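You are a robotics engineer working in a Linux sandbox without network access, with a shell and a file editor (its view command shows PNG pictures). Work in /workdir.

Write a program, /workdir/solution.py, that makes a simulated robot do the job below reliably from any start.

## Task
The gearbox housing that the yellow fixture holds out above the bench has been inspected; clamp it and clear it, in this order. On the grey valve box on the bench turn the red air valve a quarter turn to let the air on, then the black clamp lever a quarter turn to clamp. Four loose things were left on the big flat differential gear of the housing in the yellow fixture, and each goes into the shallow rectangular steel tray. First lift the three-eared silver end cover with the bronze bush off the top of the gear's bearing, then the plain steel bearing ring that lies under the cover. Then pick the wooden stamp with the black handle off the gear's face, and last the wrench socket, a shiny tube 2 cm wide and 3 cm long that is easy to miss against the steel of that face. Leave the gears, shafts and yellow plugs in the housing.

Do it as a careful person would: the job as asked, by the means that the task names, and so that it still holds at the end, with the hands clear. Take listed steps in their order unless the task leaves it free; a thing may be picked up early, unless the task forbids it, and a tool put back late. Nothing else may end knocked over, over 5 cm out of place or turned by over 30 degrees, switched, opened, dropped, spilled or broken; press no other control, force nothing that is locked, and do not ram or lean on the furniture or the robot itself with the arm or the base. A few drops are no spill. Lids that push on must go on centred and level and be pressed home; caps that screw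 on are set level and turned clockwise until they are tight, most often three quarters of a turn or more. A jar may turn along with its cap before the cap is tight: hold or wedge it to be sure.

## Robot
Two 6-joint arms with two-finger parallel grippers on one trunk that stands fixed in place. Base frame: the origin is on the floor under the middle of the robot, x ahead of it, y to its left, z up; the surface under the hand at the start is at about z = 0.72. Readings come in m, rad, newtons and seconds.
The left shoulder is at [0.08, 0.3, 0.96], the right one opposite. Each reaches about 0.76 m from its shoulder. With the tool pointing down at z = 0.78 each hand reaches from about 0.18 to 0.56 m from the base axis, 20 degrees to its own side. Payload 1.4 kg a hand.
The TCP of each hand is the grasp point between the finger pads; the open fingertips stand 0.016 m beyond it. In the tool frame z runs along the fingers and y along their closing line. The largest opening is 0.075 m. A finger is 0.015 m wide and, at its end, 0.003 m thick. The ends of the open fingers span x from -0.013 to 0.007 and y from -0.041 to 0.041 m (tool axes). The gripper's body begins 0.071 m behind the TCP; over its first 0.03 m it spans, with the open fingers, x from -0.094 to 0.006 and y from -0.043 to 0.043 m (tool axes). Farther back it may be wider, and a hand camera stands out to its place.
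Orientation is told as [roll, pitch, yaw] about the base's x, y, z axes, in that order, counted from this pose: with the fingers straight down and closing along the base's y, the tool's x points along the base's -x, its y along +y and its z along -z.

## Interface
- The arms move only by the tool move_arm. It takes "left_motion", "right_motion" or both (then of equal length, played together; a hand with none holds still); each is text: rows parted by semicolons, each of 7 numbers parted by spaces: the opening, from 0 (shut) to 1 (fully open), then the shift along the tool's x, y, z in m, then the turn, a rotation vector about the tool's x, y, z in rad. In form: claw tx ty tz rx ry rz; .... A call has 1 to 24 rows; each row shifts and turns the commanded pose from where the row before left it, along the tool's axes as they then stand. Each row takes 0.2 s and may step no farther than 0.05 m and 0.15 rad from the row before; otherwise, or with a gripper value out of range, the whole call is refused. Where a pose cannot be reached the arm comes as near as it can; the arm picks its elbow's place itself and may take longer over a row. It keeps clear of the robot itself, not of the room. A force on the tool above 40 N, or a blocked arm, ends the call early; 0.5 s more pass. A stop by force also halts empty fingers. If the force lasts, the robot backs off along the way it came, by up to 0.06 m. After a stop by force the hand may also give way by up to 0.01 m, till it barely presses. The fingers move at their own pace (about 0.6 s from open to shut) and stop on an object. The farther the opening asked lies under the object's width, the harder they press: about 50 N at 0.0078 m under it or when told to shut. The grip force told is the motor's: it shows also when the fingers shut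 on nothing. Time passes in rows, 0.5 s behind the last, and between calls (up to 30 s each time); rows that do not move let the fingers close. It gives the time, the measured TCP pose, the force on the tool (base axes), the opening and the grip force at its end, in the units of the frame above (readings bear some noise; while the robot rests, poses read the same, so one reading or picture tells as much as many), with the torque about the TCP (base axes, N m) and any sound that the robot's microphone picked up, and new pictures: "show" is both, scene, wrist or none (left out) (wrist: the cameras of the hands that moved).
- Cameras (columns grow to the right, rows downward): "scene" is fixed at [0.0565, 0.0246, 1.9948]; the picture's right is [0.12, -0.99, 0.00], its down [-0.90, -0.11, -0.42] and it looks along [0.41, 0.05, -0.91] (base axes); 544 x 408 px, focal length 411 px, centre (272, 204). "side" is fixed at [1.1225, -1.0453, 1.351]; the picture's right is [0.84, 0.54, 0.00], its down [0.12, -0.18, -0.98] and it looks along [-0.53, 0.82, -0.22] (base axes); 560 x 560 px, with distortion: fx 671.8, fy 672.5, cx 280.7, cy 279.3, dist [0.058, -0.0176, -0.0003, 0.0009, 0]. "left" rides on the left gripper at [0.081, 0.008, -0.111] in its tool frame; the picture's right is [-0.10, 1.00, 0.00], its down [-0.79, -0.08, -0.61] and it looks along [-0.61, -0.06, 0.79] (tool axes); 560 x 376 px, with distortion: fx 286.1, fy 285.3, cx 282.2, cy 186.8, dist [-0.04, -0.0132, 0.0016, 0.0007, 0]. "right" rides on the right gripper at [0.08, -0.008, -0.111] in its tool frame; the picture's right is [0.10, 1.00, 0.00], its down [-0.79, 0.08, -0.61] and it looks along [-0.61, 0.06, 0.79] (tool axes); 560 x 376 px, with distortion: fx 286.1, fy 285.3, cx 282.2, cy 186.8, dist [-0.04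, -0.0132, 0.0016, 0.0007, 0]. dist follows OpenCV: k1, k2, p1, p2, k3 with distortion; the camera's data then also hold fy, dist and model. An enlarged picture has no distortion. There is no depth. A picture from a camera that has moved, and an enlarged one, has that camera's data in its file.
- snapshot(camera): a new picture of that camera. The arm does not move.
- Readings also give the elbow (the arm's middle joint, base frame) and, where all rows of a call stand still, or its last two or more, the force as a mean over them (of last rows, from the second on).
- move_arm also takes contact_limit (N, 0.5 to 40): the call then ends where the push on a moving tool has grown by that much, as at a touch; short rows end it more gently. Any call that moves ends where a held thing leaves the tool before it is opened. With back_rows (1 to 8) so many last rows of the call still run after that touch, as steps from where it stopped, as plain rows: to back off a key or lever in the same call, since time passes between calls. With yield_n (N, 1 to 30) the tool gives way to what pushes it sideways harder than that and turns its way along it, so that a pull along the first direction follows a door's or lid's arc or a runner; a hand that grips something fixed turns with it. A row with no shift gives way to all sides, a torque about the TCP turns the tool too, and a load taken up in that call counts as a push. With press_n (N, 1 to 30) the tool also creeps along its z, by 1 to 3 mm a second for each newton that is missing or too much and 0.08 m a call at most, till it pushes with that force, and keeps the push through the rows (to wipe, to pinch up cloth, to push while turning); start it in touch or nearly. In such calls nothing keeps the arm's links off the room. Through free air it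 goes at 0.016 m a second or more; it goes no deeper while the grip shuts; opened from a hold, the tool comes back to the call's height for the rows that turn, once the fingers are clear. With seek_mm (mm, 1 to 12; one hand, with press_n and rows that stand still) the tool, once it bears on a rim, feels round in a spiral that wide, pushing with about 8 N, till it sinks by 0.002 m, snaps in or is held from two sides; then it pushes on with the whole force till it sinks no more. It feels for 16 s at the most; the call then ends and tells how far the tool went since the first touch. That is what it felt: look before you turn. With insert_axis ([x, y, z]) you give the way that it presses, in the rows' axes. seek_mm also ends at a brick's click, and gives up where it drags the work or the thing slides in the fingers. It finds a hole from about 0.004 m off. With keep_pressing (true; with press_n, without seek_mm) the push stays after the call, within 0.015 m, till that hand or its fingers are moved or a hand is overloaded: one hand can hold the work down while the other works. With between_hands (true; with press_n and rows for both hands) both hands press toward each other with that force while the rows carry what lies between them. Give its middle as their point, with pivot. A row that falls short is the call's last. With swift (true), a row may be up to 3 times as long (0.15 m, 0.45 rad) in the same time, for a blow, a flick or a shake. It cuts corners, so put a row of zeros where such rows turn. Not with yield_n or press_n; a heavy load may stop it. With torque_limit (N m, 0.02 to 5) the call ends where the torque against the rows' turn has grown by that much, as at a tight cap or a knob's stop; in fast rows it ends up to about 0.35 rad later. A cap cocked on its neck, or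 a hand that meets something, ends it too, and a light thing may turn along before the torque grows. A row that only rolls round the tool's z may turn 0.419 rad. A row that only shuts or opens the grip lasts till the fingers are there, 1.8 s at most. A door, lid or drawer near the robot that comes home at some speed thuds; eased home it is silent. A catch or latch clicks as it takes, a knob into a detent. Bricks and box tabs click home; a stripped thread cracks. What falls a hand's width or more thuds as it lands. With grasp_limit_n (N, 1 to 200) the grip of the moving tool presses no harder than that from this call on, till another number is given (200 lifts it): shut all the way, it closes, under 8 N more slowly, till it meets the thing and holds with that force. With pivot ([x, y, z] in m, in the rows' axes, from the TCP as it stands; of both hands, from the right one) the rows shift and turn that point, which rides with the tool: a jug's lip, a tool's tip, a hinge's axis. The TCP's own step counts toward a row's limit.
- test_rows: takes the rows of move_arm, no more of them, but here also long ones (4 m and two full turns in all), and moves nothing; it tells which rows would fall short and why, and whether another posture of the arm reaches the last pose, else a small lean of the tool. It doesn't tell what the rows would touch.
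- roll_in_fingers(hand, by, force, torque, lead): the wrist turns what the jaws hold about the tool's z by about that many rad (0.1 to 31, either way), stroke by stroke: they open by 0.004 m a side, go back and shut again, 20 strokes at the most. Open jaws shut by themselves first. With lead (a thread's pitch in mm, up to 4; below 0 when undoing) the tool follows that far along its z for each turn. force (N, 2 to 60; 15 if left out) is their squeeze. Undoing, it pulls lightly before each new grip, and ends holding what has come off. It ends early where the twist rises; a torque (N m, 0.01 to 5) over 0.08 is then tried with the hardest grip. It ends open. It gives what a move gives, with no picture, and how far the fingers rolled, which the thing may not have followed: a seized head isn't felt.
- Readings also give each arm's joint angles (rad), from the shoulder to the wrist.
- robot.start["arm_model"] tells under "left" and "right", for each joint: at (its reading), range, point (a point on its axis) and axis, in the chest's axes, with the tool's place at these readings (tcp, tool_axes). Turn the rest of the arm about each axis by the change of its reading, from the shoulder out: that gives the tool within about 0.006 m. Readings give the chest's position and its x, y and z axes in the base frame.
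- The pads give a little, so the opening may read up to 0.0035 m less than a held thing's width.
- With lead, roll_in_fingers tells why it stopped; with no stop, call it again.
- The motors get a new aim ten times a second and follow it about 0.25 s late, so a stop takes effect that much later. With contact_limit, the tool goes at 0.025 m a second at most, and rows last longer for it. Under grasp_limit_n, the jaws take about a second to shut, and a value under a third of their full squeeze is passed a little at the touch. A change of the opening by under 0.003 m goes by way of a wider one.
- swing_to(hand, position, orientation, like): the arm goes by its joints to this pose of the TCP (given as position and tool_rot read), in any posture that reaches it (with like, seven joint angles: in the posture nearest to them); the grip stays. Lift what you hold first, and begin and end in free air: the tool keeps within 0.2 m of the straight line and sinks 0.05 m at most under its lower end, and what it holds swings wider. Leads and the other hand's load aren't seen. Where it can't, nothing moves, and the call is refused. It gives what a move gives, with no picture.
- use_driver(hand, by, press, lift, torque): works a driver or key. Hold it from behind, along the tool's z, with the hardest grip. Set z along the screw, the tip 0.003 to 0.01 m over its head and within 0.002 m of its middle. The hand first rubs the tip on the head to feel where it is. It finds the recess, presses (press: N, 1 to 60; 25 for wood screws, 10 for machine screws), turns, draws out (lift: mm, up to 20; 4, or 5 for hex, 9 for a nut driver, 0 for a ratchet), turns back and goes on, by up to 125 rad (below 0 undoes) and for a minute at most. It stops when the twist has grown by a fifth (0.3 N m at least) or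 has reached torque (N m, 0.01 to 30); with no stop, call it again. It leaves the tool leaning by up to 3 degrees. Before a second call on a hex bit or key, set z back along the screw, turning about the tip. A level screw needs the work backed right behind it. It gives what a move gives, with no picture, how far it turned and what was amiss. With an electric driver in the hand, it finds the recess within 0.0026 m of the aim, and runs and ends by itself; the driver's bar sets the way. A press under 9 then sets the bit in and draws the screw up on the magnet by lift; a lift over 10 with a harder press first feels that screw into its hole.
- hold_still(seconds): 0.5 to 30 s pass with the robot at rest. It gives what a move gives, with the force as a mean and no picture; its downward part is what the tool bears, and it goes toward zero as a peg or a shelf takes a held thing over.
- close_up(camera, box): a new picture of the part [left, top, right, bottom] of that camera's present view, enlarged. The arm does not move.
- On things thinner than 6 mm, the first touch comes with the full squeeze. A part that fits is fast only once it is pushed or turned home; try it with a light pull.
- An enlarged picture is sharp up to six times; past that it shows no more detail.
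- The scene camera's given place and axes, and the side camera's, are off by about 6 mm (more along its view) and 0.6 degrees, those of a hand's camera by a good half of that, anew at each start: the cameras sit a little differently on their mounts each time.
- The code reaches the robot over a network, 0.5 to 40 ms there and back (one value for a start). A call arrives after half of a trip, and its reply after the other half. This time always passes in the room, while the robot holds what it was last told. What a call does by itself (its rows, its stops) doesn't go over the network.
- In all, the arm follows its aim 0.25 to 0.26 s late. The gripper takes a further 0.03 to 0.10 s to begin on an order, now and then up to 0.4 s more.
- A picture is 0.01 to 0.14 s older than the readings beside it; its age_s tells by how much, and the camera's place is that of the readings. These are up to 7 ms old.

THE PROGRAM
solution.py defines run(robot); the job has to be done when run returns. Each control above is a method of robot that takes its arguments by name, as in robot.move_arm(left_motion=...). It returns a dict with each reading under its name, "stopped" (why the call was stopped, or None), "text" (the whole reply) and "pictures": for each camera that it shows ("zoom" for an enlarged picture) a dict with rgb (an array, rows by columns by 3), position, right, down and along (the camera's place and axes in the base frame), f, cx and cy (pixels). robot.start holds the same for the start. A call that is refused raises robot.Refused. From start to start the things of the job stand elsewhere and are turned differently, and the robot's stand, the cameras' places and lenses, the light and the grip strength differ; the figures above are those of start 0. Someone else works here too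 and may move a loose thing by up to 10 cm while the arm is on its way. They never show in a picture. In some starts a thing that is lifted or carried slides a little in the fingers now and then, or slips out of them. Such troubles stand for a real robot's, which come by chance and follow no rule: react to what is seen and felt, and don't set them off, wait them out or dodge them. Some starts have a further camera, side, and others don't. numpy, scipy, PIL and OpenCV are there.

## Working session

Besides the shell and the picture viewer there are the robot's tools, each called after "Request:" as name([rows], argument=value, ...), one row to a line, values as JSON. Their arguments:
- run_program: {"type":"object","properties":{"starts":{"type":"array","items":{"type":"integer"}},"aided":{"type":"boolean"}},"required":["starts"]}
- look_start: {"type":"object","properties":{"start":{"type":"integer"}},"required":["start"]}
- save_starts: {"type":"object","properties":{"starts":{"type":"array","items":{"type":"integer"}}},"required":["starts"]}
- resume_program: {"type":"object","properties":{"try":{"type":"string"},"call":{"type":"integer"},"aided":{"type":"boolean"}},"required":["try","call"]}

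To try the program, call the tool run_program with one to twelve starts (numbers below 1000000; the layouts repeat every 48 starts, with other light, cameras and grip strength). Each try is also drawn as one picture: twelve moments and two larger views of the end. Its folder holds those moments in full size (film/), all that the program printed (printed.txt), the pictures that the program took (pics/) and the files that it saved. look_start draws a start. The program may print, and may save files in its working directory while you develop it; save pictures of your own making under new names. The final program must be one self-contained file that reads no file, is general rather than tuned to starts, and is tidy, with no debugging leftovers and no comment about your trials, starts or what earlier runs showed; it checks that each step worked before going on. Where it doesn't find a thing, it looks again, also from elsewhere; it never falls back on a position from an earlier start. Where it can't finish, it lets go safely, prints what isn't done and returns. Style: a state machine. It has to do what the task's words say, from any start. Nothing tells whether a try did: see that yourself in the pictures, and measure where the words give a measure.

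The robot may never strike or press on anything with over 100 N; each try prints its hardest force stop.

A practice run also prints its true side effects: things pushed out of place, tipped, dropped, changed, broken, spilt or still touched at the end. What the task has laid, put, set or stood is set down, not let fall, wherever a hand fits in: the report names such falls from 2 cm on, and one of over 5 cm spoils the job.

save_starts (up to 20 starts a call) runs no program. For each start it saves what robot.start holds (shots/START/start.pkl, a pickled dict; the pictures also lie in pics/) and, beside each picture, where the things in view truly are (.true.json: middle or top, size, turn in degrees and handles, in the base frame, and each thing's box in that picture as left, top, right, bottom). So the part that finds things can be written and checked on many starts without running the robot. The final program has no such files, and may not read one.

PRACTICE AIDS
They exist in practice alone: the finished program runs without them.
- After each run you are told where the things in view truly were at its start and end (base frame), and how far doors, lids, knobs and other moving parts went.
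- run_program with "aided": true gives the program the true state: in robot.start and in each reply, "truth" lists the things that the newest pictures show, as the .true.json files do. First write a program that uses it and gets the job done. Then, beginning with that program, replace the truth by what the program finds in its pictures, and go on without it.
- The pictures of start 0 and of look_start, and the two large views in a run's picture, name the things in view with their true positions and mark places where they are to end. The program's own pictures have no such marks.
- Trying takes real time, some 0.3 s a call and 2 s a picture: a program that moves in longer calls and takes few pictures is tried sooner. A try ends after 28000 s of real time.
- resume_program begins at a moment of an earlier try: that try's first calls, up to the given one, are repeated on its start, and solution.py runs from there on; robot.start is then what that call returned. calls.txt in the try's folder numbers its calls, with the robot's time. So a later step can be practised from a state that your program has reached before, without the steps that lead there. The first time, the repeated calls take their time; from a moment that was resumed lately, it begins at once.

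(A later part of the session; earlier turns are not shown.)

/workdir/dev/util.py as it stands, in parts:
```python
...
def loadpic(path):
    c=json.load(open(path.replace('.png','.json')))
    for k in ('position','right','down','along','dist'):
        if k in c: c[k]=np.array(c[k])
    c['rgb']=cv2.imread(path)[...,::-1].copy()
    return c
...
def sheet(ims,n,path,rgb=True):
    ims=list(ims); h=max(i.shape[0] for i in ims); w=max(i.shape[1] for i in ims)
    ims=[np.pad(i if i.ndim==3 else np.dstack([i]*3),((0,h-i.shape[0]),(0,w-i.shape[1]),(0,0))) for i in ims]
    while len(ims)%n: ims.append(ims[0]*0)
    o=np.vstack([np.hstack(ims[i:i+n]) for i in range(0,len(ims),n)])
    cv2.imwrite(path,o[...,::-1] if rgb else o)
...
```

View /tmp/v/a.png

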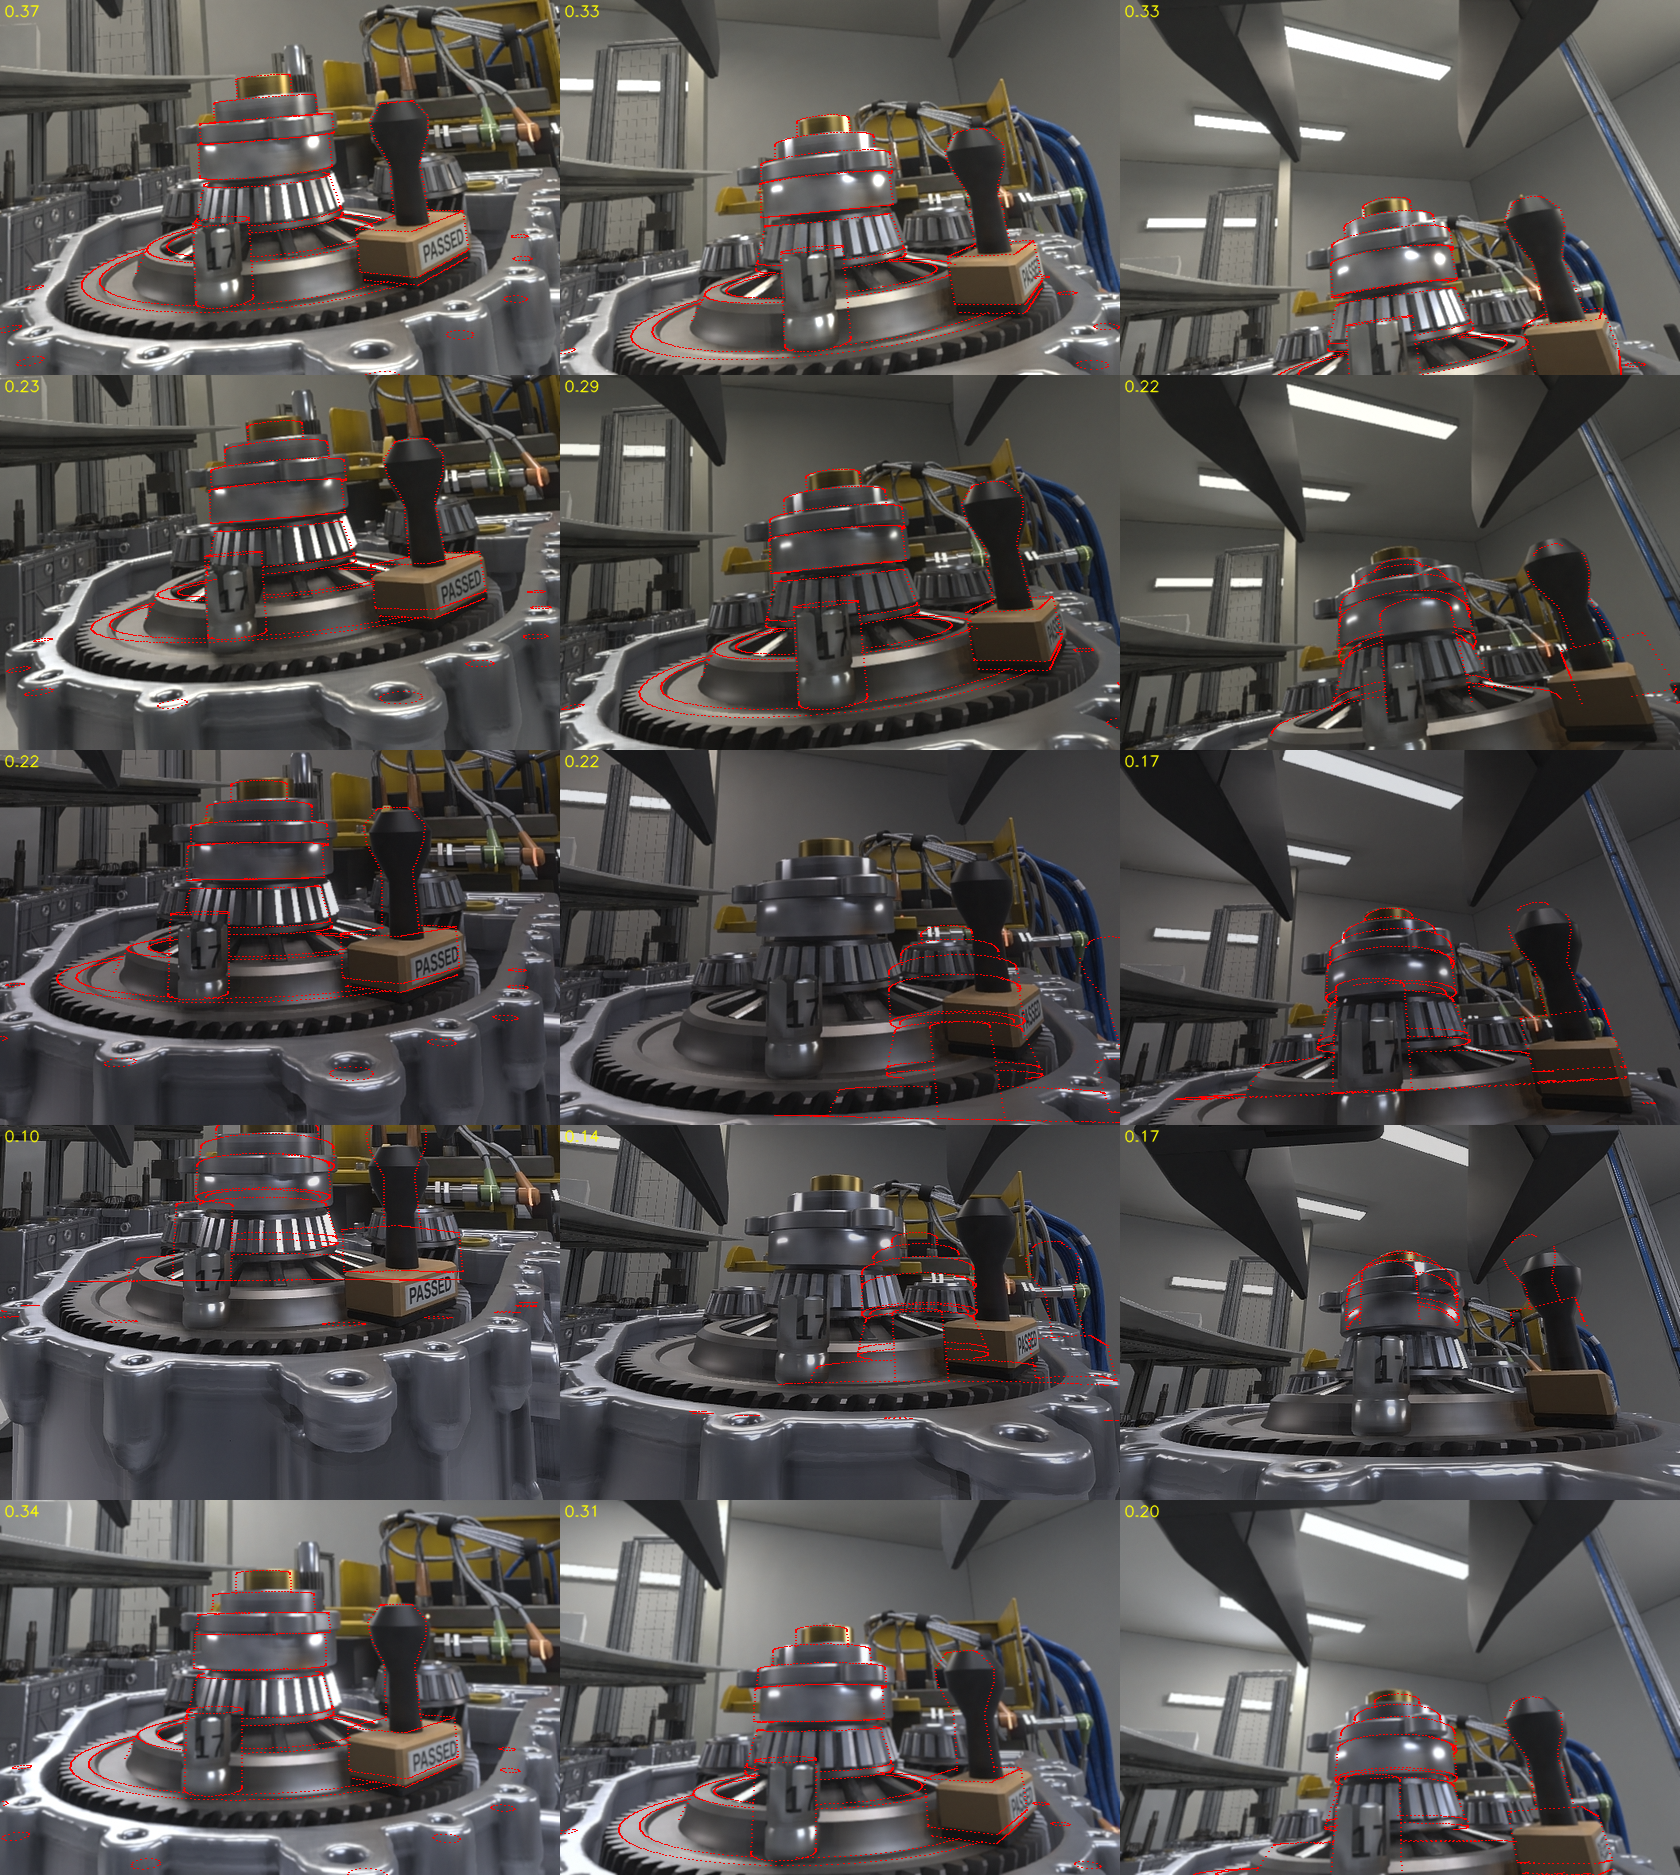

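```bash
cd /workdir; ls; ls src dev runs; cat src/10_geometry.py src/20_shapes.py src/30_vision.py
```

```text
dev
pics
runs
shots
solution.py
src
start0
dev:
base.py
e1.py
e2.py
e3.py
kin.py
lib.py
t1.py
util.py

runs:
002_start1
005_start0
006_start0
007_start0
008_start0
009_start0
009_start2
009_start34
009_start6
009_start8

src:
10_geometry.py
20_shapes.py
30_vision.py
import copy
import itertools
import math

import cv2
import numpy as np
from numpy.lib.stride_tricks import sliding_window_view
from scipy.spatial.transform import Rotation

UP = np.array([0.0, 0.0, 1.0])
TOOL_DOWN = np.diag([-1.0, 1.0, -1.0])


# ---------------------------------------------------------------- geometry

def rot(vector):
    return cv2.Rodrigues(np.asarray(vector, float))[0]


def rotvec(matrix):
    return Rotation.from_matrix(matrix).as_rotvec()


def level(angle):
    """The level unit vector at a heading in degrees."""
    return np.array([math.cos(math.radians(angle)), math.sin(math.radians(angle)), 0.0])


def bearing(vector):
    return math.degrees(math.atan2(vector[1], vector[0]))


def wrap(angle):
    return (angle + 180.0) % 360.0 - 180.0


def spin(angle):
    return rot(UP * math.radians(angle))


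def attitude(heading, dip):
    """Tool axes: jaws level, fingers pointing along a heading and dipping below the horizon."""
    return spin(heading) @ rot([0.0, math.radians(dip - 90.0), 0.0]) @ TOOL_DOWN


class Solid:
    """An upright prism or cone: a rectangle grown by a radius that may taper from foot to top."""

    def __init__(self, z, radius=0.0, half=(0.0, 0.0), at=(0.0, 0.0), seen='fts', filled=True):
        self.z = np.broadcast_to(z, 2) / 1000.0
        self.radius = np.broadcast_to(radius, 2) / 1000.0
        self.half = np.array(half) / 1000.0
        self.at = np.array(at) / 1000.0
        self.seen = seen  # which edges show: foot, top, sides
        self.filled = filled

    def outline(self, end, spacing):
        corners = np.array([[1, 1], [-1, 1], [-1, -1], [1, -1]]).repeat(12, axis=0)
        angles = (np.arange(4)[:, None] + np.linspace(0, 1, 12)).ravel() * math.pi / 2
        loop = corners * self.half + self.radius[end] * np.stack([np.cos(angles), np.sin(angles)], 1)
        return np.c_[np.vstack([loop, loop[:1]]) + self.at, np.full(49, self.z[end])]

    def edges(self, eye, spacing):
        lines = [self.outline(0, spacing), self.outline(1, spacing)]
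        shown = [line for line, key in zip(lines, 'ft') if key in self.seen]
        if 's' in self.seen:
            sight = lines[0] + lines[1] - 2 * eye
            side = np.cross(lines[0].mean(0) - eye, UP * (self.z[1] - self.z[0]))
            spread = sight @ side / (sight @ (lines[0].mean(0) - eye))
            shown += [np.array([lines[0][i], lines[1][i]]) for i in (spread.argmin(), spread.argmax())]
        return [sample_line(line, spacing) for line in shown]

    def distance(self, points):
        flat = np.abs(points[..., :2] - self.at) - self.half
        across = (np.linalg.norm(np.maximum(flat, 0), axis=-1) + np.minimum(flat.max(-1), 0)
                  - np.interp(points[..., 2], self.z, self.radius))
        along = np.maximum(self.z[0] - points[..., 2], points[..., 2] - self.z[1])
        return np.hypot(np.maximum(across, 0), np.maximum(along, 0)) + np.minimum(np.maximum(across, along), 0)


def sample_line(line, spacing):
    """Evenly spaced points of a polyline, each with a second point a little farther on."""
    run = np.r_[0, np.cumsum(np.linalg.norm(np.diff(line, axis=0), axis=1))]
    count = max(1, round(run[-1] / spacing))
    steps = (np.arange(count)[:, None] + 0.5) * run[-1] / count + [0.0, 1e-4]
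    return np.stack([np.interp(steps, run, line[:, k]) for k in range(3)], -1)


class Thing:
    """A shape standing upright somewhere; `at` is the origin of its solids."""

    def __init__(self, shape, at, yaw=0.0):
        self.shape, self.at, self.yaw = shape, np.array(at, float), float(yaw)

    def world(self, local):
        return self.at + np.asarray(local, float) @ spin(self.yaw).T

    def local(self, points):
        return (points - self.at) @ spin(self.yaw)

    def distance(self, points):
        local = self.local(points)
        return np.min([s.distance(local) for s in self.shape if s.filled] + [np.ones(local.shape[:-1])], axis=0)

    def edges(self, view, others=(), pixels=3.0):
        """Pairs of neighbouring points on the edges that the view can see."""
        spacing = pixels * np.linalg.norm(self.at - view.eye) / view.f
        eye = self.local(view.eye)
        pairs = self.world(np.concatenate([line for s in self.shape for line in s.edges(eye, spacing)]))
        sight = view.eye - pairs[:, 0]
        sight /= np.linalg.norm(sight, axis=1, keepdims=True)
        rays = pairs[:, :1] + sight[:, None] * np.geomspace(0.002, 0.13, 26)[:, None]
        free = np.min([thing.distance(rays).min(1) for thing in (self, *others)], axis=0) > -0.0003
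        return pairs[free]


# ---------------------------------------------------------------- shapes, in millimetres

def mark(z, radius=0.0, half=(0, 0), at=(0, 0)):
    return Solid(z, radius, half, at, seen='t', filled=False)


BENCH_Z = 0.72
FACE_Z = 1.161
BOX_HEIGHT = 0.055
SEAT = 0.040

GEAR = [Solid((-30, 0), 94.5, seen=''), mark(0, 90), mark(0, 82), Solid((-2, 10), (67, 60.5)), mark(10, 51),
        Solid((17, 20), 37, seen='fs'), Solid((20, 36), (36.5, 32)), Solid((10, 40), 29, seen='t')]
BOLT_HOLES = [(80, 110), (4, 119), (-46, 110), (-93, 71), (-112, -29), (-91, -71), (-40, -119), (4, -155)]
HOUSING = ([Solid((-150, -12), 113, seen=''), Solid((-24, -12), 12, (10, 0), (-119, 12), seen=''),
            mark(-12, 6, at=(-130, 12))]
           + [mark(-12, 4.5, at=hole) for hole in BOLT_HOLES]
           + [Solid((-40, -12), 9, at=hole, seen='') for hole in BOLT_HOLES])
RING = [Solid((0, 16), 34)]
COVER = [Solid((0, 10), 35), Solid((10, 20), 27.3), Solid((20, 31.5), 14.7)]
STAMP = [Solid((0, 3), 0, (24, 12), seen='f'), Solid((3, 19), 1, (24, 12)), Solid((19, 42), (7.5, 6.5), seen='s'),
         Solid((42, 54), (6.5, 12), seen='s'), Solid((54, 61), (12, 13), seen='s'), Solid((61, 68), (13, 7), seen='ts')]
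SOCKET = [Solid((0, 28), 11)]
TRAY = [Solid((0, 25), 12, (73, 93), filled=False, seen='t'), mark(2, 6, (73, 93))]
VALVE_BOX = [Solid((-55, 0), 1, (69, 124), (25, -90)), mark(0, 0, (7, 40), (-32, -20)), mark(0, 0, (7, 45), (-32, -150)),
             Solid((-38, -14), 0, (0, 70), (-45.5, -90), filled=False)]
LEVER = [Solid((0, 22), 11, seen='fs'), Solid((14, 34), 1, (35, 5), (26, 0))]


# ---------------------------------------------------------------- pictures and model fitting

class View:
    """A picture without distortion, and the pinhole camera that took it."""

    def __init__(self, picture):
        self.eye = np.array(picture['position'], float)
        u, _, vt = np.linalg.svd(np.stack([picture[k] for k in ('right', 'down', 'along')], 1))
        self.axes = u @ vt
        self.f = float(picture['f'])
        self.centre = np.array([picture['cx'], picture['cy']]) - 0.5
        self.rgb = np.ascontiguousarray(picture['rgb'])
        self.size = np.array(self.rgb.shape[1::-1])
        if picture.get('dist') is not None:
            ideal = np.array([[self.f, 0, self.centre[0]], [0, self.f, self.centre[1]], [0, 0, 1]])
            real = ideal.copy()
            real[1, 1] = picture.get('fy', self.f)
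            maps = cv2.initUndistortRectifyMap(real, np.array(picture['dist'], float), None, ideal,
                                               tuple(self.size), cv2.CV_32FC1)
            self.rgb = cv2.remap(self.rgb, *maps, cv2.INTER_CUBIC, borderMode=cv2.BORDER_REPLICATE)
        self.fields = {}

    def placed(self, eye, axes):
        view = copy.copy(self)
        view.eye, view.axes = eye, axes
        return view

    def pixels(self, points):
        local = (points - self.eye) @ self.axes
        return self.centre + self.f * local[..., :2] / np.maximum(local[..., 2:], 1e-3)

    def on_plane(self, pixels, z):
        rays = np.concatenate([(pixels - self.centre) / self.f, np.ones_like(pixels[..., :1])], -1) @ self.axes.T
        return self.eye + rays * (z - self.eye[2]) / rays[..., 2:]

    def shows(self, pixels, border=2):
        return ((pixels > border) & (pixels < self.size - 1 - border)).all(-1)

    def field(self, blur):
        """Edge strength, evened out over the picture, as a complex number at twice the edge's angle."""
        if blur not in self.fields:
            tone = cv2.GaussianBlur(np.log(self.rgb.astype(np.float32) + 20), (0, 0), blur)
            slope = (cv2.Sobel(tone, -1, 1, 0) + 1j * cv2.Sobel(tone, -1, 0, 1)) * blur / 8
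            power = (np.abs(slope) ** 2).mean(2).astype(np.float32)
            floor = cv2.GaussianBlur(power, (0, 0), 2.5 * blur) + 0.012 ** 2
            self.fields[blur] = ((slope ** 2).mean(2) / (floor + 0.5 * power)).astype(np.complex64)
        return self.fields[blur]

    def lines(self, pairs):
        """Pixels of edge points, and the edges' normals there as complex numbers."""
        ends = self.pixels(pairs)
        step = ends[:, 1] - ends[:, 0]
        normal = -step[:, 1] + 1j * step[:, 0]
        return ends[:, 0], normal / (np.abs(normal) + 1e-12)

    def responses(self, pairs, offsets, blur):
        """How well the picture bears out each edge point, at offsets in pixels across the edge."""
        pixels, normal = self.lines(pairs)
        probes = (pixels[:, :1] + 1j * pixels[:, 1:] + normal[:, None] * offsets).astype(np.complex64)
        field = self.field(blur)
        found = cv2.remap(field.view(np.float32).reshape(*field.shape, 2), probes.real.copy(), probes.imag.copy(),
                          cv2.INTER_LINEAR)
        return ((found[..., 0] + 1j * found[..., 1]) * np.conj(normal[:, None]) ** 2).real

    def score(self, pairs, blur=1.0):
        pairs = pairs[self.shows(self.pixels(pairs[:, 0]))]
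        return float(self.responses(pairs, np.zeros(1), blur).mean()) if len(pairs) > 5 else 0.0

    def best_shift(self, pairs, reach, blur=2.0):
        """The shift in pixels, up to reach, that lays the edges best on the picture, and its score."""
        pixels, normal = self.lines(pairs)
        inside = self.shows(pixels, -reach / 2)
        half = max(1, int(reach / 2))
        if ('windows', blur, half) not in self.fields:
            padded = np.pad(self.field(blur)[::2, ::2], 2 * half + 1)
            self.fields['windows', blur, half] = sliding_window_view(padded, (2 * half + 1,) * 2)
        u, v = (np.rint(pixels[inside] / 2).astype(int) + half + 1).T
        weights = (np.conj(normal[inside]) ** 2).astype(np.complex64)
        scores = np.tensordot(weights, self.fields['windows', blur, half][v, u], 1).real
        v, u = np.unravel_index(scores.argmax(), scores.shape)
        return 2.0 * (np.array([u, v]) - half), float(scores.max()) / math.sqrt(max(len(weights), 1) * len(pairs))


def snap(model, x, spread, widths=(4, 3, 2, 1.5, 1.2), blur=1.0):
    """Pull the parameters x, each within about its spread of zero, till the model's edges lie on the pictures'.

    model(x) gives a list of (view, edge pairs). Returns x and its information matrix."""
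    x, spread = np.array(x, float), np.array(spread, float)
    for width in np.repeat(widths, 3):
        offsets = np.linspace(-2.5, 2.5, 17) * width
        nudged = [model(x + 1e-3 * step) for step in np.diag(spread)]
        information, pull = np.zeros((len(x), len(x))), np.zeros(len(x))
        for k, (view, pairs) in enumerate(model(x)):
            pixels, normal = view.lines(pairs)
            weights = np.maximum(view.responses(pairs, offsets, blur), 0) ** 3 * np.exp(-0.5 * (offsets / width) ** 2)
            total = weights.sum(1) + 1e-9
            trust = 0.1 * total / (total + 1.0) * view.shows(pixels)
            moves = np.stack([n[k][0].pixels(n[k][1][:, 0]) - pixels for n in nudged], -1) / 1e-3
            jacobian = moves[:, 0] * normal.real[:, None] + moves[:, 1] * normal.imag[:, None]
            information += jacobian.T @ (jacobian * trust[:, None])
            pull += jacobian.T @ (trust * (weights @ offsets) / total)
        x += 1.3 * spread * np.linalg.solve(information + np.eye(len(x)), pull - x / spread)
    return x, information / np.outer(spread, spread)


def scenery(things, view, pixels=3.0):
    return np.concatenate([thing.edges(view, [t for t in things if t is not thing], pixels) for thing in things])


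def register(view, things, centre, shift, turn):
    """The view with its camera moved to where the things are seen from; shift (m) and turn (rad) bound the search."""
    sight = centre - view.eye
    distance = np.linalg.norm(sight)
    sight /= distance
    across = np.cross(sight, UP)
    across /= np.linalg.norm(across)
    frame = np.stack([across, np.cross(sight, across), sight], 1)

    def orbit(x):
        turned = rot(frame @ x[3:])
        return view.placed(centre + turned @ (view.eye + frame @ x[:3] - centre), turned @ view.axes)

    scale = view.f / distance
    reach = view.f * turn + shift * scale
    pairs = scenery(things, view, 5.0)
    guesses = []
    for depth, pitch, yaw, roll in itertools.product(*(np.linspace(-1, 1, n) for n in (5, 7, 3, 5))):
        x = np.array([0, 0, depth * shift * 0.7, pitch * (shift / distance + turn / 2), yaw * turn / 2, roll * turn])
        trial = orbit(x)
        moved, score = trial.best_shift(pairs, reach)
        x[:3] -= frame.T @ rot(-frame @ x[3:]) @ trial.axes[:, :2] @ moved * (distance - x[2]) / view.f
        guesses.append((score, x))
    spread = np.r_[[shift + turn * distance] * 2, shift, [turn + shift / distance] * 2, turn]
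    fits = []
    for _, x in sorted(guesses, key=lambda g: -g[0])[:6]:
        for widths in ((4, 3), (2, 1.5, 1.2)):
            pairs = scenery(things, orbit(x))
            x, _ = snap(lambda y: [(orbit(y), pairs)], x, spread, widths)
        fits.append((orbit(x).score(pairs), x))
    score, x = max(fits, key=lambda f: f[0])
    return orbit(x), score
```

```bash
cd /workdir; cat dev/base.py; cat dev/util.py; cat dev/lib.py; cat dev/t1.py; cat dev/e3.py
```

```text
import math
import numpy as np
import cv2
from scipy.spatial.transform import Rotation

TOOL_DOWN = np.diag([-1.0, 1.0, -1.0])


def rot(v):
    return cv2.Rodrigues(np.asarray(v, float))[0]


def rotvec(R):
    return Rotation.from_matrix(R).as_rotvec()


def attitude(heading, dip, roll=0.0):
    h, d, r = np.radians([heading, dip, roll])
    return rot([0, 0, h]) @ rot([0, d - math.pi / 2, 0]) @ TOOL_DOWN @ rot([0, 0, r])


def read_pose(reply, side):
    R = Rotation.from_euler('xyz', reply[side + '_tool_rot']).as_matrix() @ TOOL_DOWN
    return np.array(reply[side + '_position'], float), R


class Chain:
    def __init__(self, start, side):
        m = start['arm_model'][side]
        C = np.array(start['chest axes'], float).T
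        o = np.array(start['chest position'], float)
        self.free = [i for i, r in enumerate(m['range']) if r[1] > r[0]]
        self.at = np.array(m['at'])[self.free]
        self.lo, self.hi = np.array(m['range'])[self.free].T
        self.point = np.array(m['point'])[self.free] @ C.T + o
        axis = np.array(m['axis'])[self.free] @ C.T
        self.axis = axis / np.linalg.norm(axis, axis=1, keepdims=True)
        self.tcp = C @ m['tcp'] + o
        u, _, vt = np.linalg.svd(C @ np.array(m['tool_axes']).T)
        self.R = u @ vt
        self.lo = self.lo.copy(); self.lo[2] = 0.26

    def fk(self, q):
        R, t = np.eye(3), np.zeros(3)
        points, axes = [], []
        for p, a, d in zip(self.point, self.axis, q - self.at):
            points.append(R @ p + t)
            axes.append(R @ a)
            r = rot(a * d)
            t = R @ (p - r @ p) + t
            R = R @ r
        return R @ self.tcp + t, R @ self.R, np.array(points), np.array(axes)

    def ik(self, p, R, q=None):
        q = self.at.copy() if q is None else np.array(q)
        for _ in range(40):
            tp, tR, points, axes = self.fk(q)
            e = np.r_[p - tp, 0.2 * cv2.Rodrigues(R @ tR.T)[0].ravel()]
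            if np.linalg.norm(e) < 2e-4:
                return q
            J = np.vstack([np.cross(axes, tp - points).T, 0.2 * axes.T])
            step = J.T @ np.linalg.solve(J @ J.T + 1e-5 * np.eye(6), e)
            q = np.clip(q + step / max(1, np.abs(step).max() / 0.4), self.lo, self.hi)
        return None


class Hand:
    def __init__(self, robot, side):
        self.robot, self.side = robot, side
        self.chain = Chain(robot.start, side)
        self.reply = robot.start
        self.cp, self.cR = read_pose(robot.start, side)
        self.claw = 1.0

    def pose(self):
        return read_pose(self.reply, self.side)

    def send(self, rows, **kw):
        text = '; '.join(' '.join('%.5f' % x for x in r) for r in rows)
        self.reply = self.robot.move_arm(**{self.side + '_motion': text}, **kw)
        return self.reply

    def go(self, way, step=0.03, turn=0.1, claw=None, **kw):
        if claw is not None: self.claw = claw
        poses = []
        p0, R0 = self.cp, self.cR
        for p, R in way:
            p = np.array(p, float)
            w = rotvec(R0.T @ R)
            n = max(1, math.ceil(max(np.linalg.norm(p - p0) / step, np.linalg.norm(w) / turn)))
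            poses += [(p0 + (p - p0) * k / n, R0 @ rot(w * k / n)) for k in range(1, n + 1)]
            p0, R0 = p, R
        while poses:
            part, poses = poses[:24], poses[24:]
            rows = []
            for p, R in part:
                rows.append(np.r_[self.claw, self.cR.T @ (p - self.cp), rotvec(self.cR.T @ R)])
                self.cp, self.cR = p, R
            k2 = dict(kw)
            if poses: k2.pop('show', None)
            r = self.send(rows, **k2)
            if r['stopped']: break
        return r

    def log(self, tag=''):
        p, R = self.pose()
        r, s = self.reply, self.side
        print(tag, 't%.1f' % r['time_s'], 'cmd', self.cp.round(4), 'err mm', ((p - self.cp) * 1000).round(1), 'deg', np.degrees(rotvec(R @ self.cR.T)).round(1),
              'F', r[s + '_contact_force'], 'T', r[s + '_torque'], 'w', r[s + '_grip_width'], r[s + '_finger_force'], 'q', r[s + '_joint angles'], r['stopped'])


def project(c, P):
    d = np.asarray(P, float) - c['position']
    z = d @ c['along']
    x, y = d @ c['right'] / z, d @ c['down'] / z
    if 'dist' in c:
        k1, k2, p1, p2, k3 = c['dist']
        r = x * x + y * y
        g = 1 + k1 * r + k2 * r * r + k3 * r ** 3
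        x, y = x * g + 2 * p1 * x * y + p2 * (r + 2 * x * x), y * g + p1 * (r + 2 * y * y) + 2 * p2 * x * y
    return np.stack([c['cx'] + c['f'] * x, c['cy'] + c.get('fy', c['f']) * y], -1)


def zoom(robot, cam, name, p, r):
    u, v = project(cam, p)
    s = cam['f'] / ((np.asarray(p) - cam['position']) @ cam['along'])
    H, W = cam['rgb'].shape[:2]
    a = W / H
    box = [max(0, int(u - r * s * a)), max(0, int(v - r * s)), min(W, int(u + r * s * a)), min(H, int(v + r * s))]
    return robot.close_up(camera=name, box=box)['pictures']['zoom']
import numpy as np, pickle, json, glob, cv2
def load(s):
    d=pickle.load(open(f'/workdir/shots/{s}/start.pkl','rb'))
    T={}
    for f in glob.glob(f'/workdir/shots/{s}/pics/*.true.json'):
        for t in json.load(open(f))['things']: T[t['name']]=t
    return d,T
def loadpic(path):
    c=json.load(open(path.replace('.png','.json')))
    for k in ('position','right','down','along','dist'):
        if k in c: c[k]=np.array(c[k])
    c['rgb']=cv2.imread(path)[...,::-1].copy()
    return c
def proj(c,P):
    d=np.asarray(P,float)-c['position']; z=d@c['along']; x=d@c['right']/z; y=d@c['down']/z
    if 'dist' in c:
        k1,k2,p1,p2,k3=c['dist']; r=x*x+y*y; g=1+k1*r+k2*r*r+k3*r**3
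        x,y=x*g+2*p1*x*y+p2*(r+2*x*x), y*g+p1*(r+2*y*y)+2*p2*x*y
    return np.stack([c['cx']+c['f']*x,c['cy']+c.get('fy',c['f'])*y],-1)
def rectify(c,ctr,z,half,res):
    n=int(2*half/res); g=(np.arange(n)-(n-1)/2)*res
    X=ctr[0]-g[:,None]+0*g[None]; Y=ctr[1]-g[None]+0*g[:,None]
    uv=proj(c,np.stack([X,Y,X*0+z],-1)).astype(np.float32)-0.5
    return cv2.remap(c['rgb'],uv[...,0],uv[...,1],cv2.INTER_CUBIC)
def sheet(ims,n,path,rgb=True):
    ims=list(ims); h=max(i.shape[0] for i in ims); w=max(i.shape[1] for i in ims)
    ims=[np.pad(i if i.ndim==3 else np.dstack([i]*3),((0,h-i.shape[0]),(0,w-i.shape[1]),(0,0))) for i in ims]
    while len(ims)%n: ims.append(ims[0]*0)
    o=np.vstack([np.hstack(ims[i:i+n]) for i in range(0,len(ims),n)])
    cv2.imwrite(path,o[...,::-1] if rgb else o)
def circle(c,r,z,n=72):
    a=np.linspace(0,2*np.pi,n+1); return np.stack([c[0]+r*np.cos(a),c[1]+r*np.sin(a),a*0+z],-1)
def poly(im,c,P,col=(255,0,0),s=1):
    P=np.asarray(P); ok=(P-c['position'])@c['along']>0.02
    uv=(proj(c,P)*s-0.5)*16
    for i in range(len(P)-1):
        if ok[i] and ok[i+1] and np.abs(uv[i:i+2]).max()<1e5: cv2.line(im,tuple(uv[i].astype(int)),tuple(uv[i+1].astype(int)),col,1,cv2.LINE_AA,4)
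def rect(t,z,hx=.085,hy=.105):
    a=np.radians(t['yaw']); u=np.array([np.cos(a),np.sin(a),0]); v=np.array([-np.sin(a),np.cos(a),0]); c=np.array([*t['centre'][:2],z])
    K=[c+hx*i*u+hy*j*v for i,j in ((1,1),(1,-1),(-1,-1),(-1,1),(1,1))]
    return np.concatenate([np.linspace(K[i],K[i+1],10) for i in range(4)])
import glob as _g
for _f in sorted(_g.glob('/workdir/src/*.py')): exec(compile(open(_f).read(),_f,'exec'))
from util import load,loadpic,sheet
import glob,time,pickle,json
np.set_printoptions(suppress=True,linewidth=200,precision=4)
def draw(view,pairs,s=1,flip=False,col=(255,0,0),im=None,txt=None):
    if im is None: im=cv2.resize(view.rgb,None,fx=s,fy=s,interpolation=cv2.INTER_CUBIC) if s!=1 else view.rgb.copy()
    if pairs is not None and len(pairs):
      for u,v in np.rint((view.pixels(pairs[:,0])+0.5)*s-0.5).astype(int):
        if 0<=u<im.shape[1] and 0<=v<im.shape[0]: im[v,u]=col; im[v,max(u-1,0)]=col
    if flip: im=im[::-1,::-1].copy()
    if txt: cv2.putText(im,txt,(4,16),0,0.5,(255,255,0),1,cv2.LINE_AA)
    return im
def truth_things(T):
    g=np.array(T['bearing outer ring']['centre']); yaw=T['bearing outer ring']['yaw']+90
    gear=Thing(GEAR+HOUSING,[g[0],g[1],FACE_Z],yaw)
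    foot=lambda n:[*T[n]['centre'][:2],T[n]['foot_top_z'][0]]
    return dict(gear=gear,ring=Thing(RING,foot('bearing outer ring')),cover=Thing(COVER,foot('bearing end cover')),
      stamp=Thing(STAMP,foot('inspection stamp'),T['inspection stamp']['yaw']),socket=Thing(SOCKET,foot('socket')),
      tray=Thing(TRAY,foot('steel drip tray'),T['steel drip tray']['yaw']),box=Thing(VALVE_BOX,T['red air valve']['pivot'],yaw),
      red=Thing(LEVER,T['red air valve']['pivot'],yaw-90),black=Thing(LEVER,T['black clamp lever']['pivot'],yaw))
from lib import *
ims=[]
for s in (0,2,6,8,34):
    d,T=load(s); W=truth_things(T); things=[W[k] for k in ('gear','ring','cover','stamp','socket')]
    for x in sorted(glob.glob(f'../runs/009_start{s}/pics/*_zoom.png'))[3:]:
        v=View(loadpic(x)); t=time.time()
        w,sc=register(v,things,W['gear'].at+UP*0.03,0.04,0.1)
        print(s,x[-12:],'%.2f'%sc,((w.eye-v.eye)*1000).round(1),np.degrees(rotvec(w.axes@v.axes.T)).round(1),'%.1fs'%(time.time()-t))
        ims.append(draw(w,scenery(things,w),flip=True,txt='%.2f'%sc))
sheet(ims,3,'/tmp/v/a.png')
def run(robot):
    np.set_printoptions(suppress=True, linewidth=200)
    T={t['name']:t for t in robot.start['truth']}
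    P=robot.start['pictures']
    L=Hand(robot,'left')
    g=np.array(T['bearing outer ring']['centre'])
    zoom(robot,P['scene'],'scene',g+[0,0,-0.04],0.13)
    zoom(robot,P['scene'],'scene',T['steel drip tray']['centre'],0.17)
    zoom(robot,P['scene'],'scene',np.array(T['red air valve']['pivot'])+[0.02,-0.07,0],0.13)
    way=[([0.25,0.29,0.92],attitude(0,85)),([0.26,0.29,1.1],attitude(0,55)),([0.30,0.29,1.24],attitude(0,40))]
    L.go(way); L.log('a')
    for h,back,z,dip in ((-15,0.19,1.27,22),(-25,0.12,1.26,16),(-25,0.07,1.255,8)):
        d=np.array([math.cos(math.radians(h)),math.sin(math.radians(h)),0])
        p=g-d*back; p[2]=z
        print(L.chain.ik(p,attitude(h,dip)))
        r=L.go([(p,attitude(h,dip))],show='wrist'); L.log('b')
        c=r['pictures']['left']
        zoom(robot,c,'left',g+[0,0,-0.01],0.09)
    L.go([([0.30,0.29,1.24],attitude(0,40)),([0.26,0.25,1.1],attitude(0,55))])
    t=np.array(T['steel drip tray']['centre'])
    h=math.degrees(math.atan2(t[1]-0.3,t[0]-0.06)); d=np.array([math.cos(math.radians(h)),math.sin(math.radians(h)),0])
    for back,z,dip in ((0.06,0.87,62),(0.0,0.80,52)):
        p=t-d*back; p[2]=z
        L.go([(p,attitude(h,dip))],show='both'); L.log('t')
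```

View /workdir/start0/pics/000_scene.png

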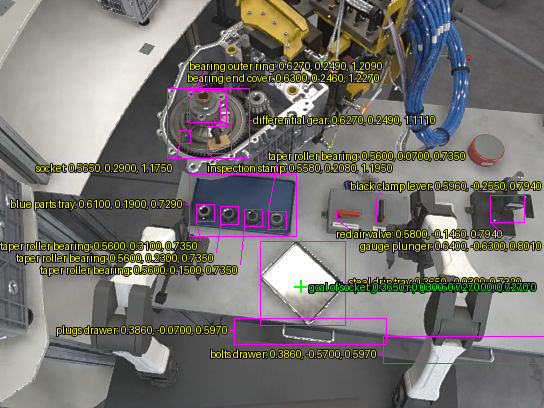

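```bash
cd /workdir; ls runs/009_start0/pics runs/009_start8/pics; cat runs/009_start0/printed.txt | cut -c1-260; mkdir -p /tmp/v; cd dev; python -c "
from lib import *
ims=[]
for s in (0,8):
    for x in sorted(glob.glob(f'../runs/009_start{s}/pics/*_left.png'))[:3]:
        ims.append(loadpic(x)['rgb'][::-1,::-1])
sheet(ims,3,'/tmp/v/a.png')
"
```

```text
runs/009_start0/pics:
000_left.json
000_left.png
000_right.json
000_right.png
000_scene.json
000_scene.png
000_side.json
000_side.png
001_zoom.json
001_zoom.png
002_zoom.json
002_zoom.png
003_zoom.json
003_zoom.png
005_left.json
005_left.png
007_zoom.json
007_zoom.png
008_left.json
008_left.png
009_zoom.json
009_zoom.png
010_left.json
010_left.png
011_zoom.json
011_zoom.png
014_left.json
014_left.png
014_scene.json
014_scene.png
015_left.json
015_left.png
015_scene.json
015_scene.png

runs/009_start8/pics:
000_left.json
000_left.png
000_right.json
000_right.png
000_scene.json
000_scene.png
000_side.json
000_side.png
001_zoom.json
001_zoom.png
002_zoom.json
002_zoom.png
003_zoom.json
003_zoom.png
005_left.json
005_left.png
007_zoom.json
007_zoom.png
008_left.json
008_left.png
009_zoom.json
009_zoom.png
010_left.json
010_left.png
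011_zoom.json
011_zoom.png
014_left.json
014_left.png
014_scene.json
014_scene.png
015_left.json
015_left.png
015_scene.json
015_scene.png
a t3.7 cmd [0.3  0.29 1.24] err mm [-1.   0.5 -0.7] deg [-0.2 -0.2  0.4] F [-1.6, -1.0, -7.3] T [-0.02, -0.12, 0.02] w 0.0754 0.1 q [0.07, -0.276, 0.0, 1.08, 1.463, 1.627, 0.051] None
[-0.13332848 -0.04787642  1.0694009   0.96182507  1.20597326 -0.15496195]
b t5.3 cmd [0.4435 0.2982 1.27  ] err mm [-4.1 -1.1 -1.9] deg [-0.   0.6  0.2] F [-0.9, 0.7, -0.5] T [0.02, 0.11, 0.08] w 0.0754 0.0 q [-0.129, -0.058, 0.0, 1.077, 0.976, 1.213, -0.152] None
[-0.18863108  0.14836415  1.01734518  0.74486019  0.97363004 -0.19625946]
b t6.5 cmd [0.5182 0.2997 1.26  ] err mm [-3.2 -1.3 -2.7] deg [-0.2  0.6  0.3] F [-3.2, 0.0, -4.7] T [-0.06, 0.14, 0.05] w 0.0754 0.1 q [-0.187, 0.136, 0.0, 1.035, 0.749, 0.981, -0.192] None
[-0.12542456  0.16981197  1.17388235  0.39158476  1.01527606 -0.08735487]
b t7.5 cmd [0.5636 0.2786 1.255 ] err mm [-4.5  1.   7.4] deg [ 0.3 -0.7  0.1] F [-0.6, 0.5, 2.3] T [0.04, 0.11, -0.07] w 0.0754 0.2 q [-0.129, 0.157, 0.0, 1.166, 0.403, 1.016, -0.093] None
t t14.0 cmd [0.3243 0.0141 0.87  ] err mm [-1.9  3.6  0.4] deg [0.3 0.2 0.8] F [-4.1, 4.8, -0.1] T [0.08, 0.06, 0.0] w 0.0754 0.0 q [0.824, 0.257, 0.0, 2.012, 0.393, 1.578, 0.01] None
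t t15.3 cmd [ 0.365 -0.03   0.8  ] err mm [0.5 0.5 3.6] deg [-0.1 -0.1  0.4] F [-2.8, 1.8, 2.1] T [0.02, 0.06, 0.0] w 0.0754 0.1 q [0.824, 0.513, 0.0, 2.037, -0.073, 1.574, 0.003] None
```

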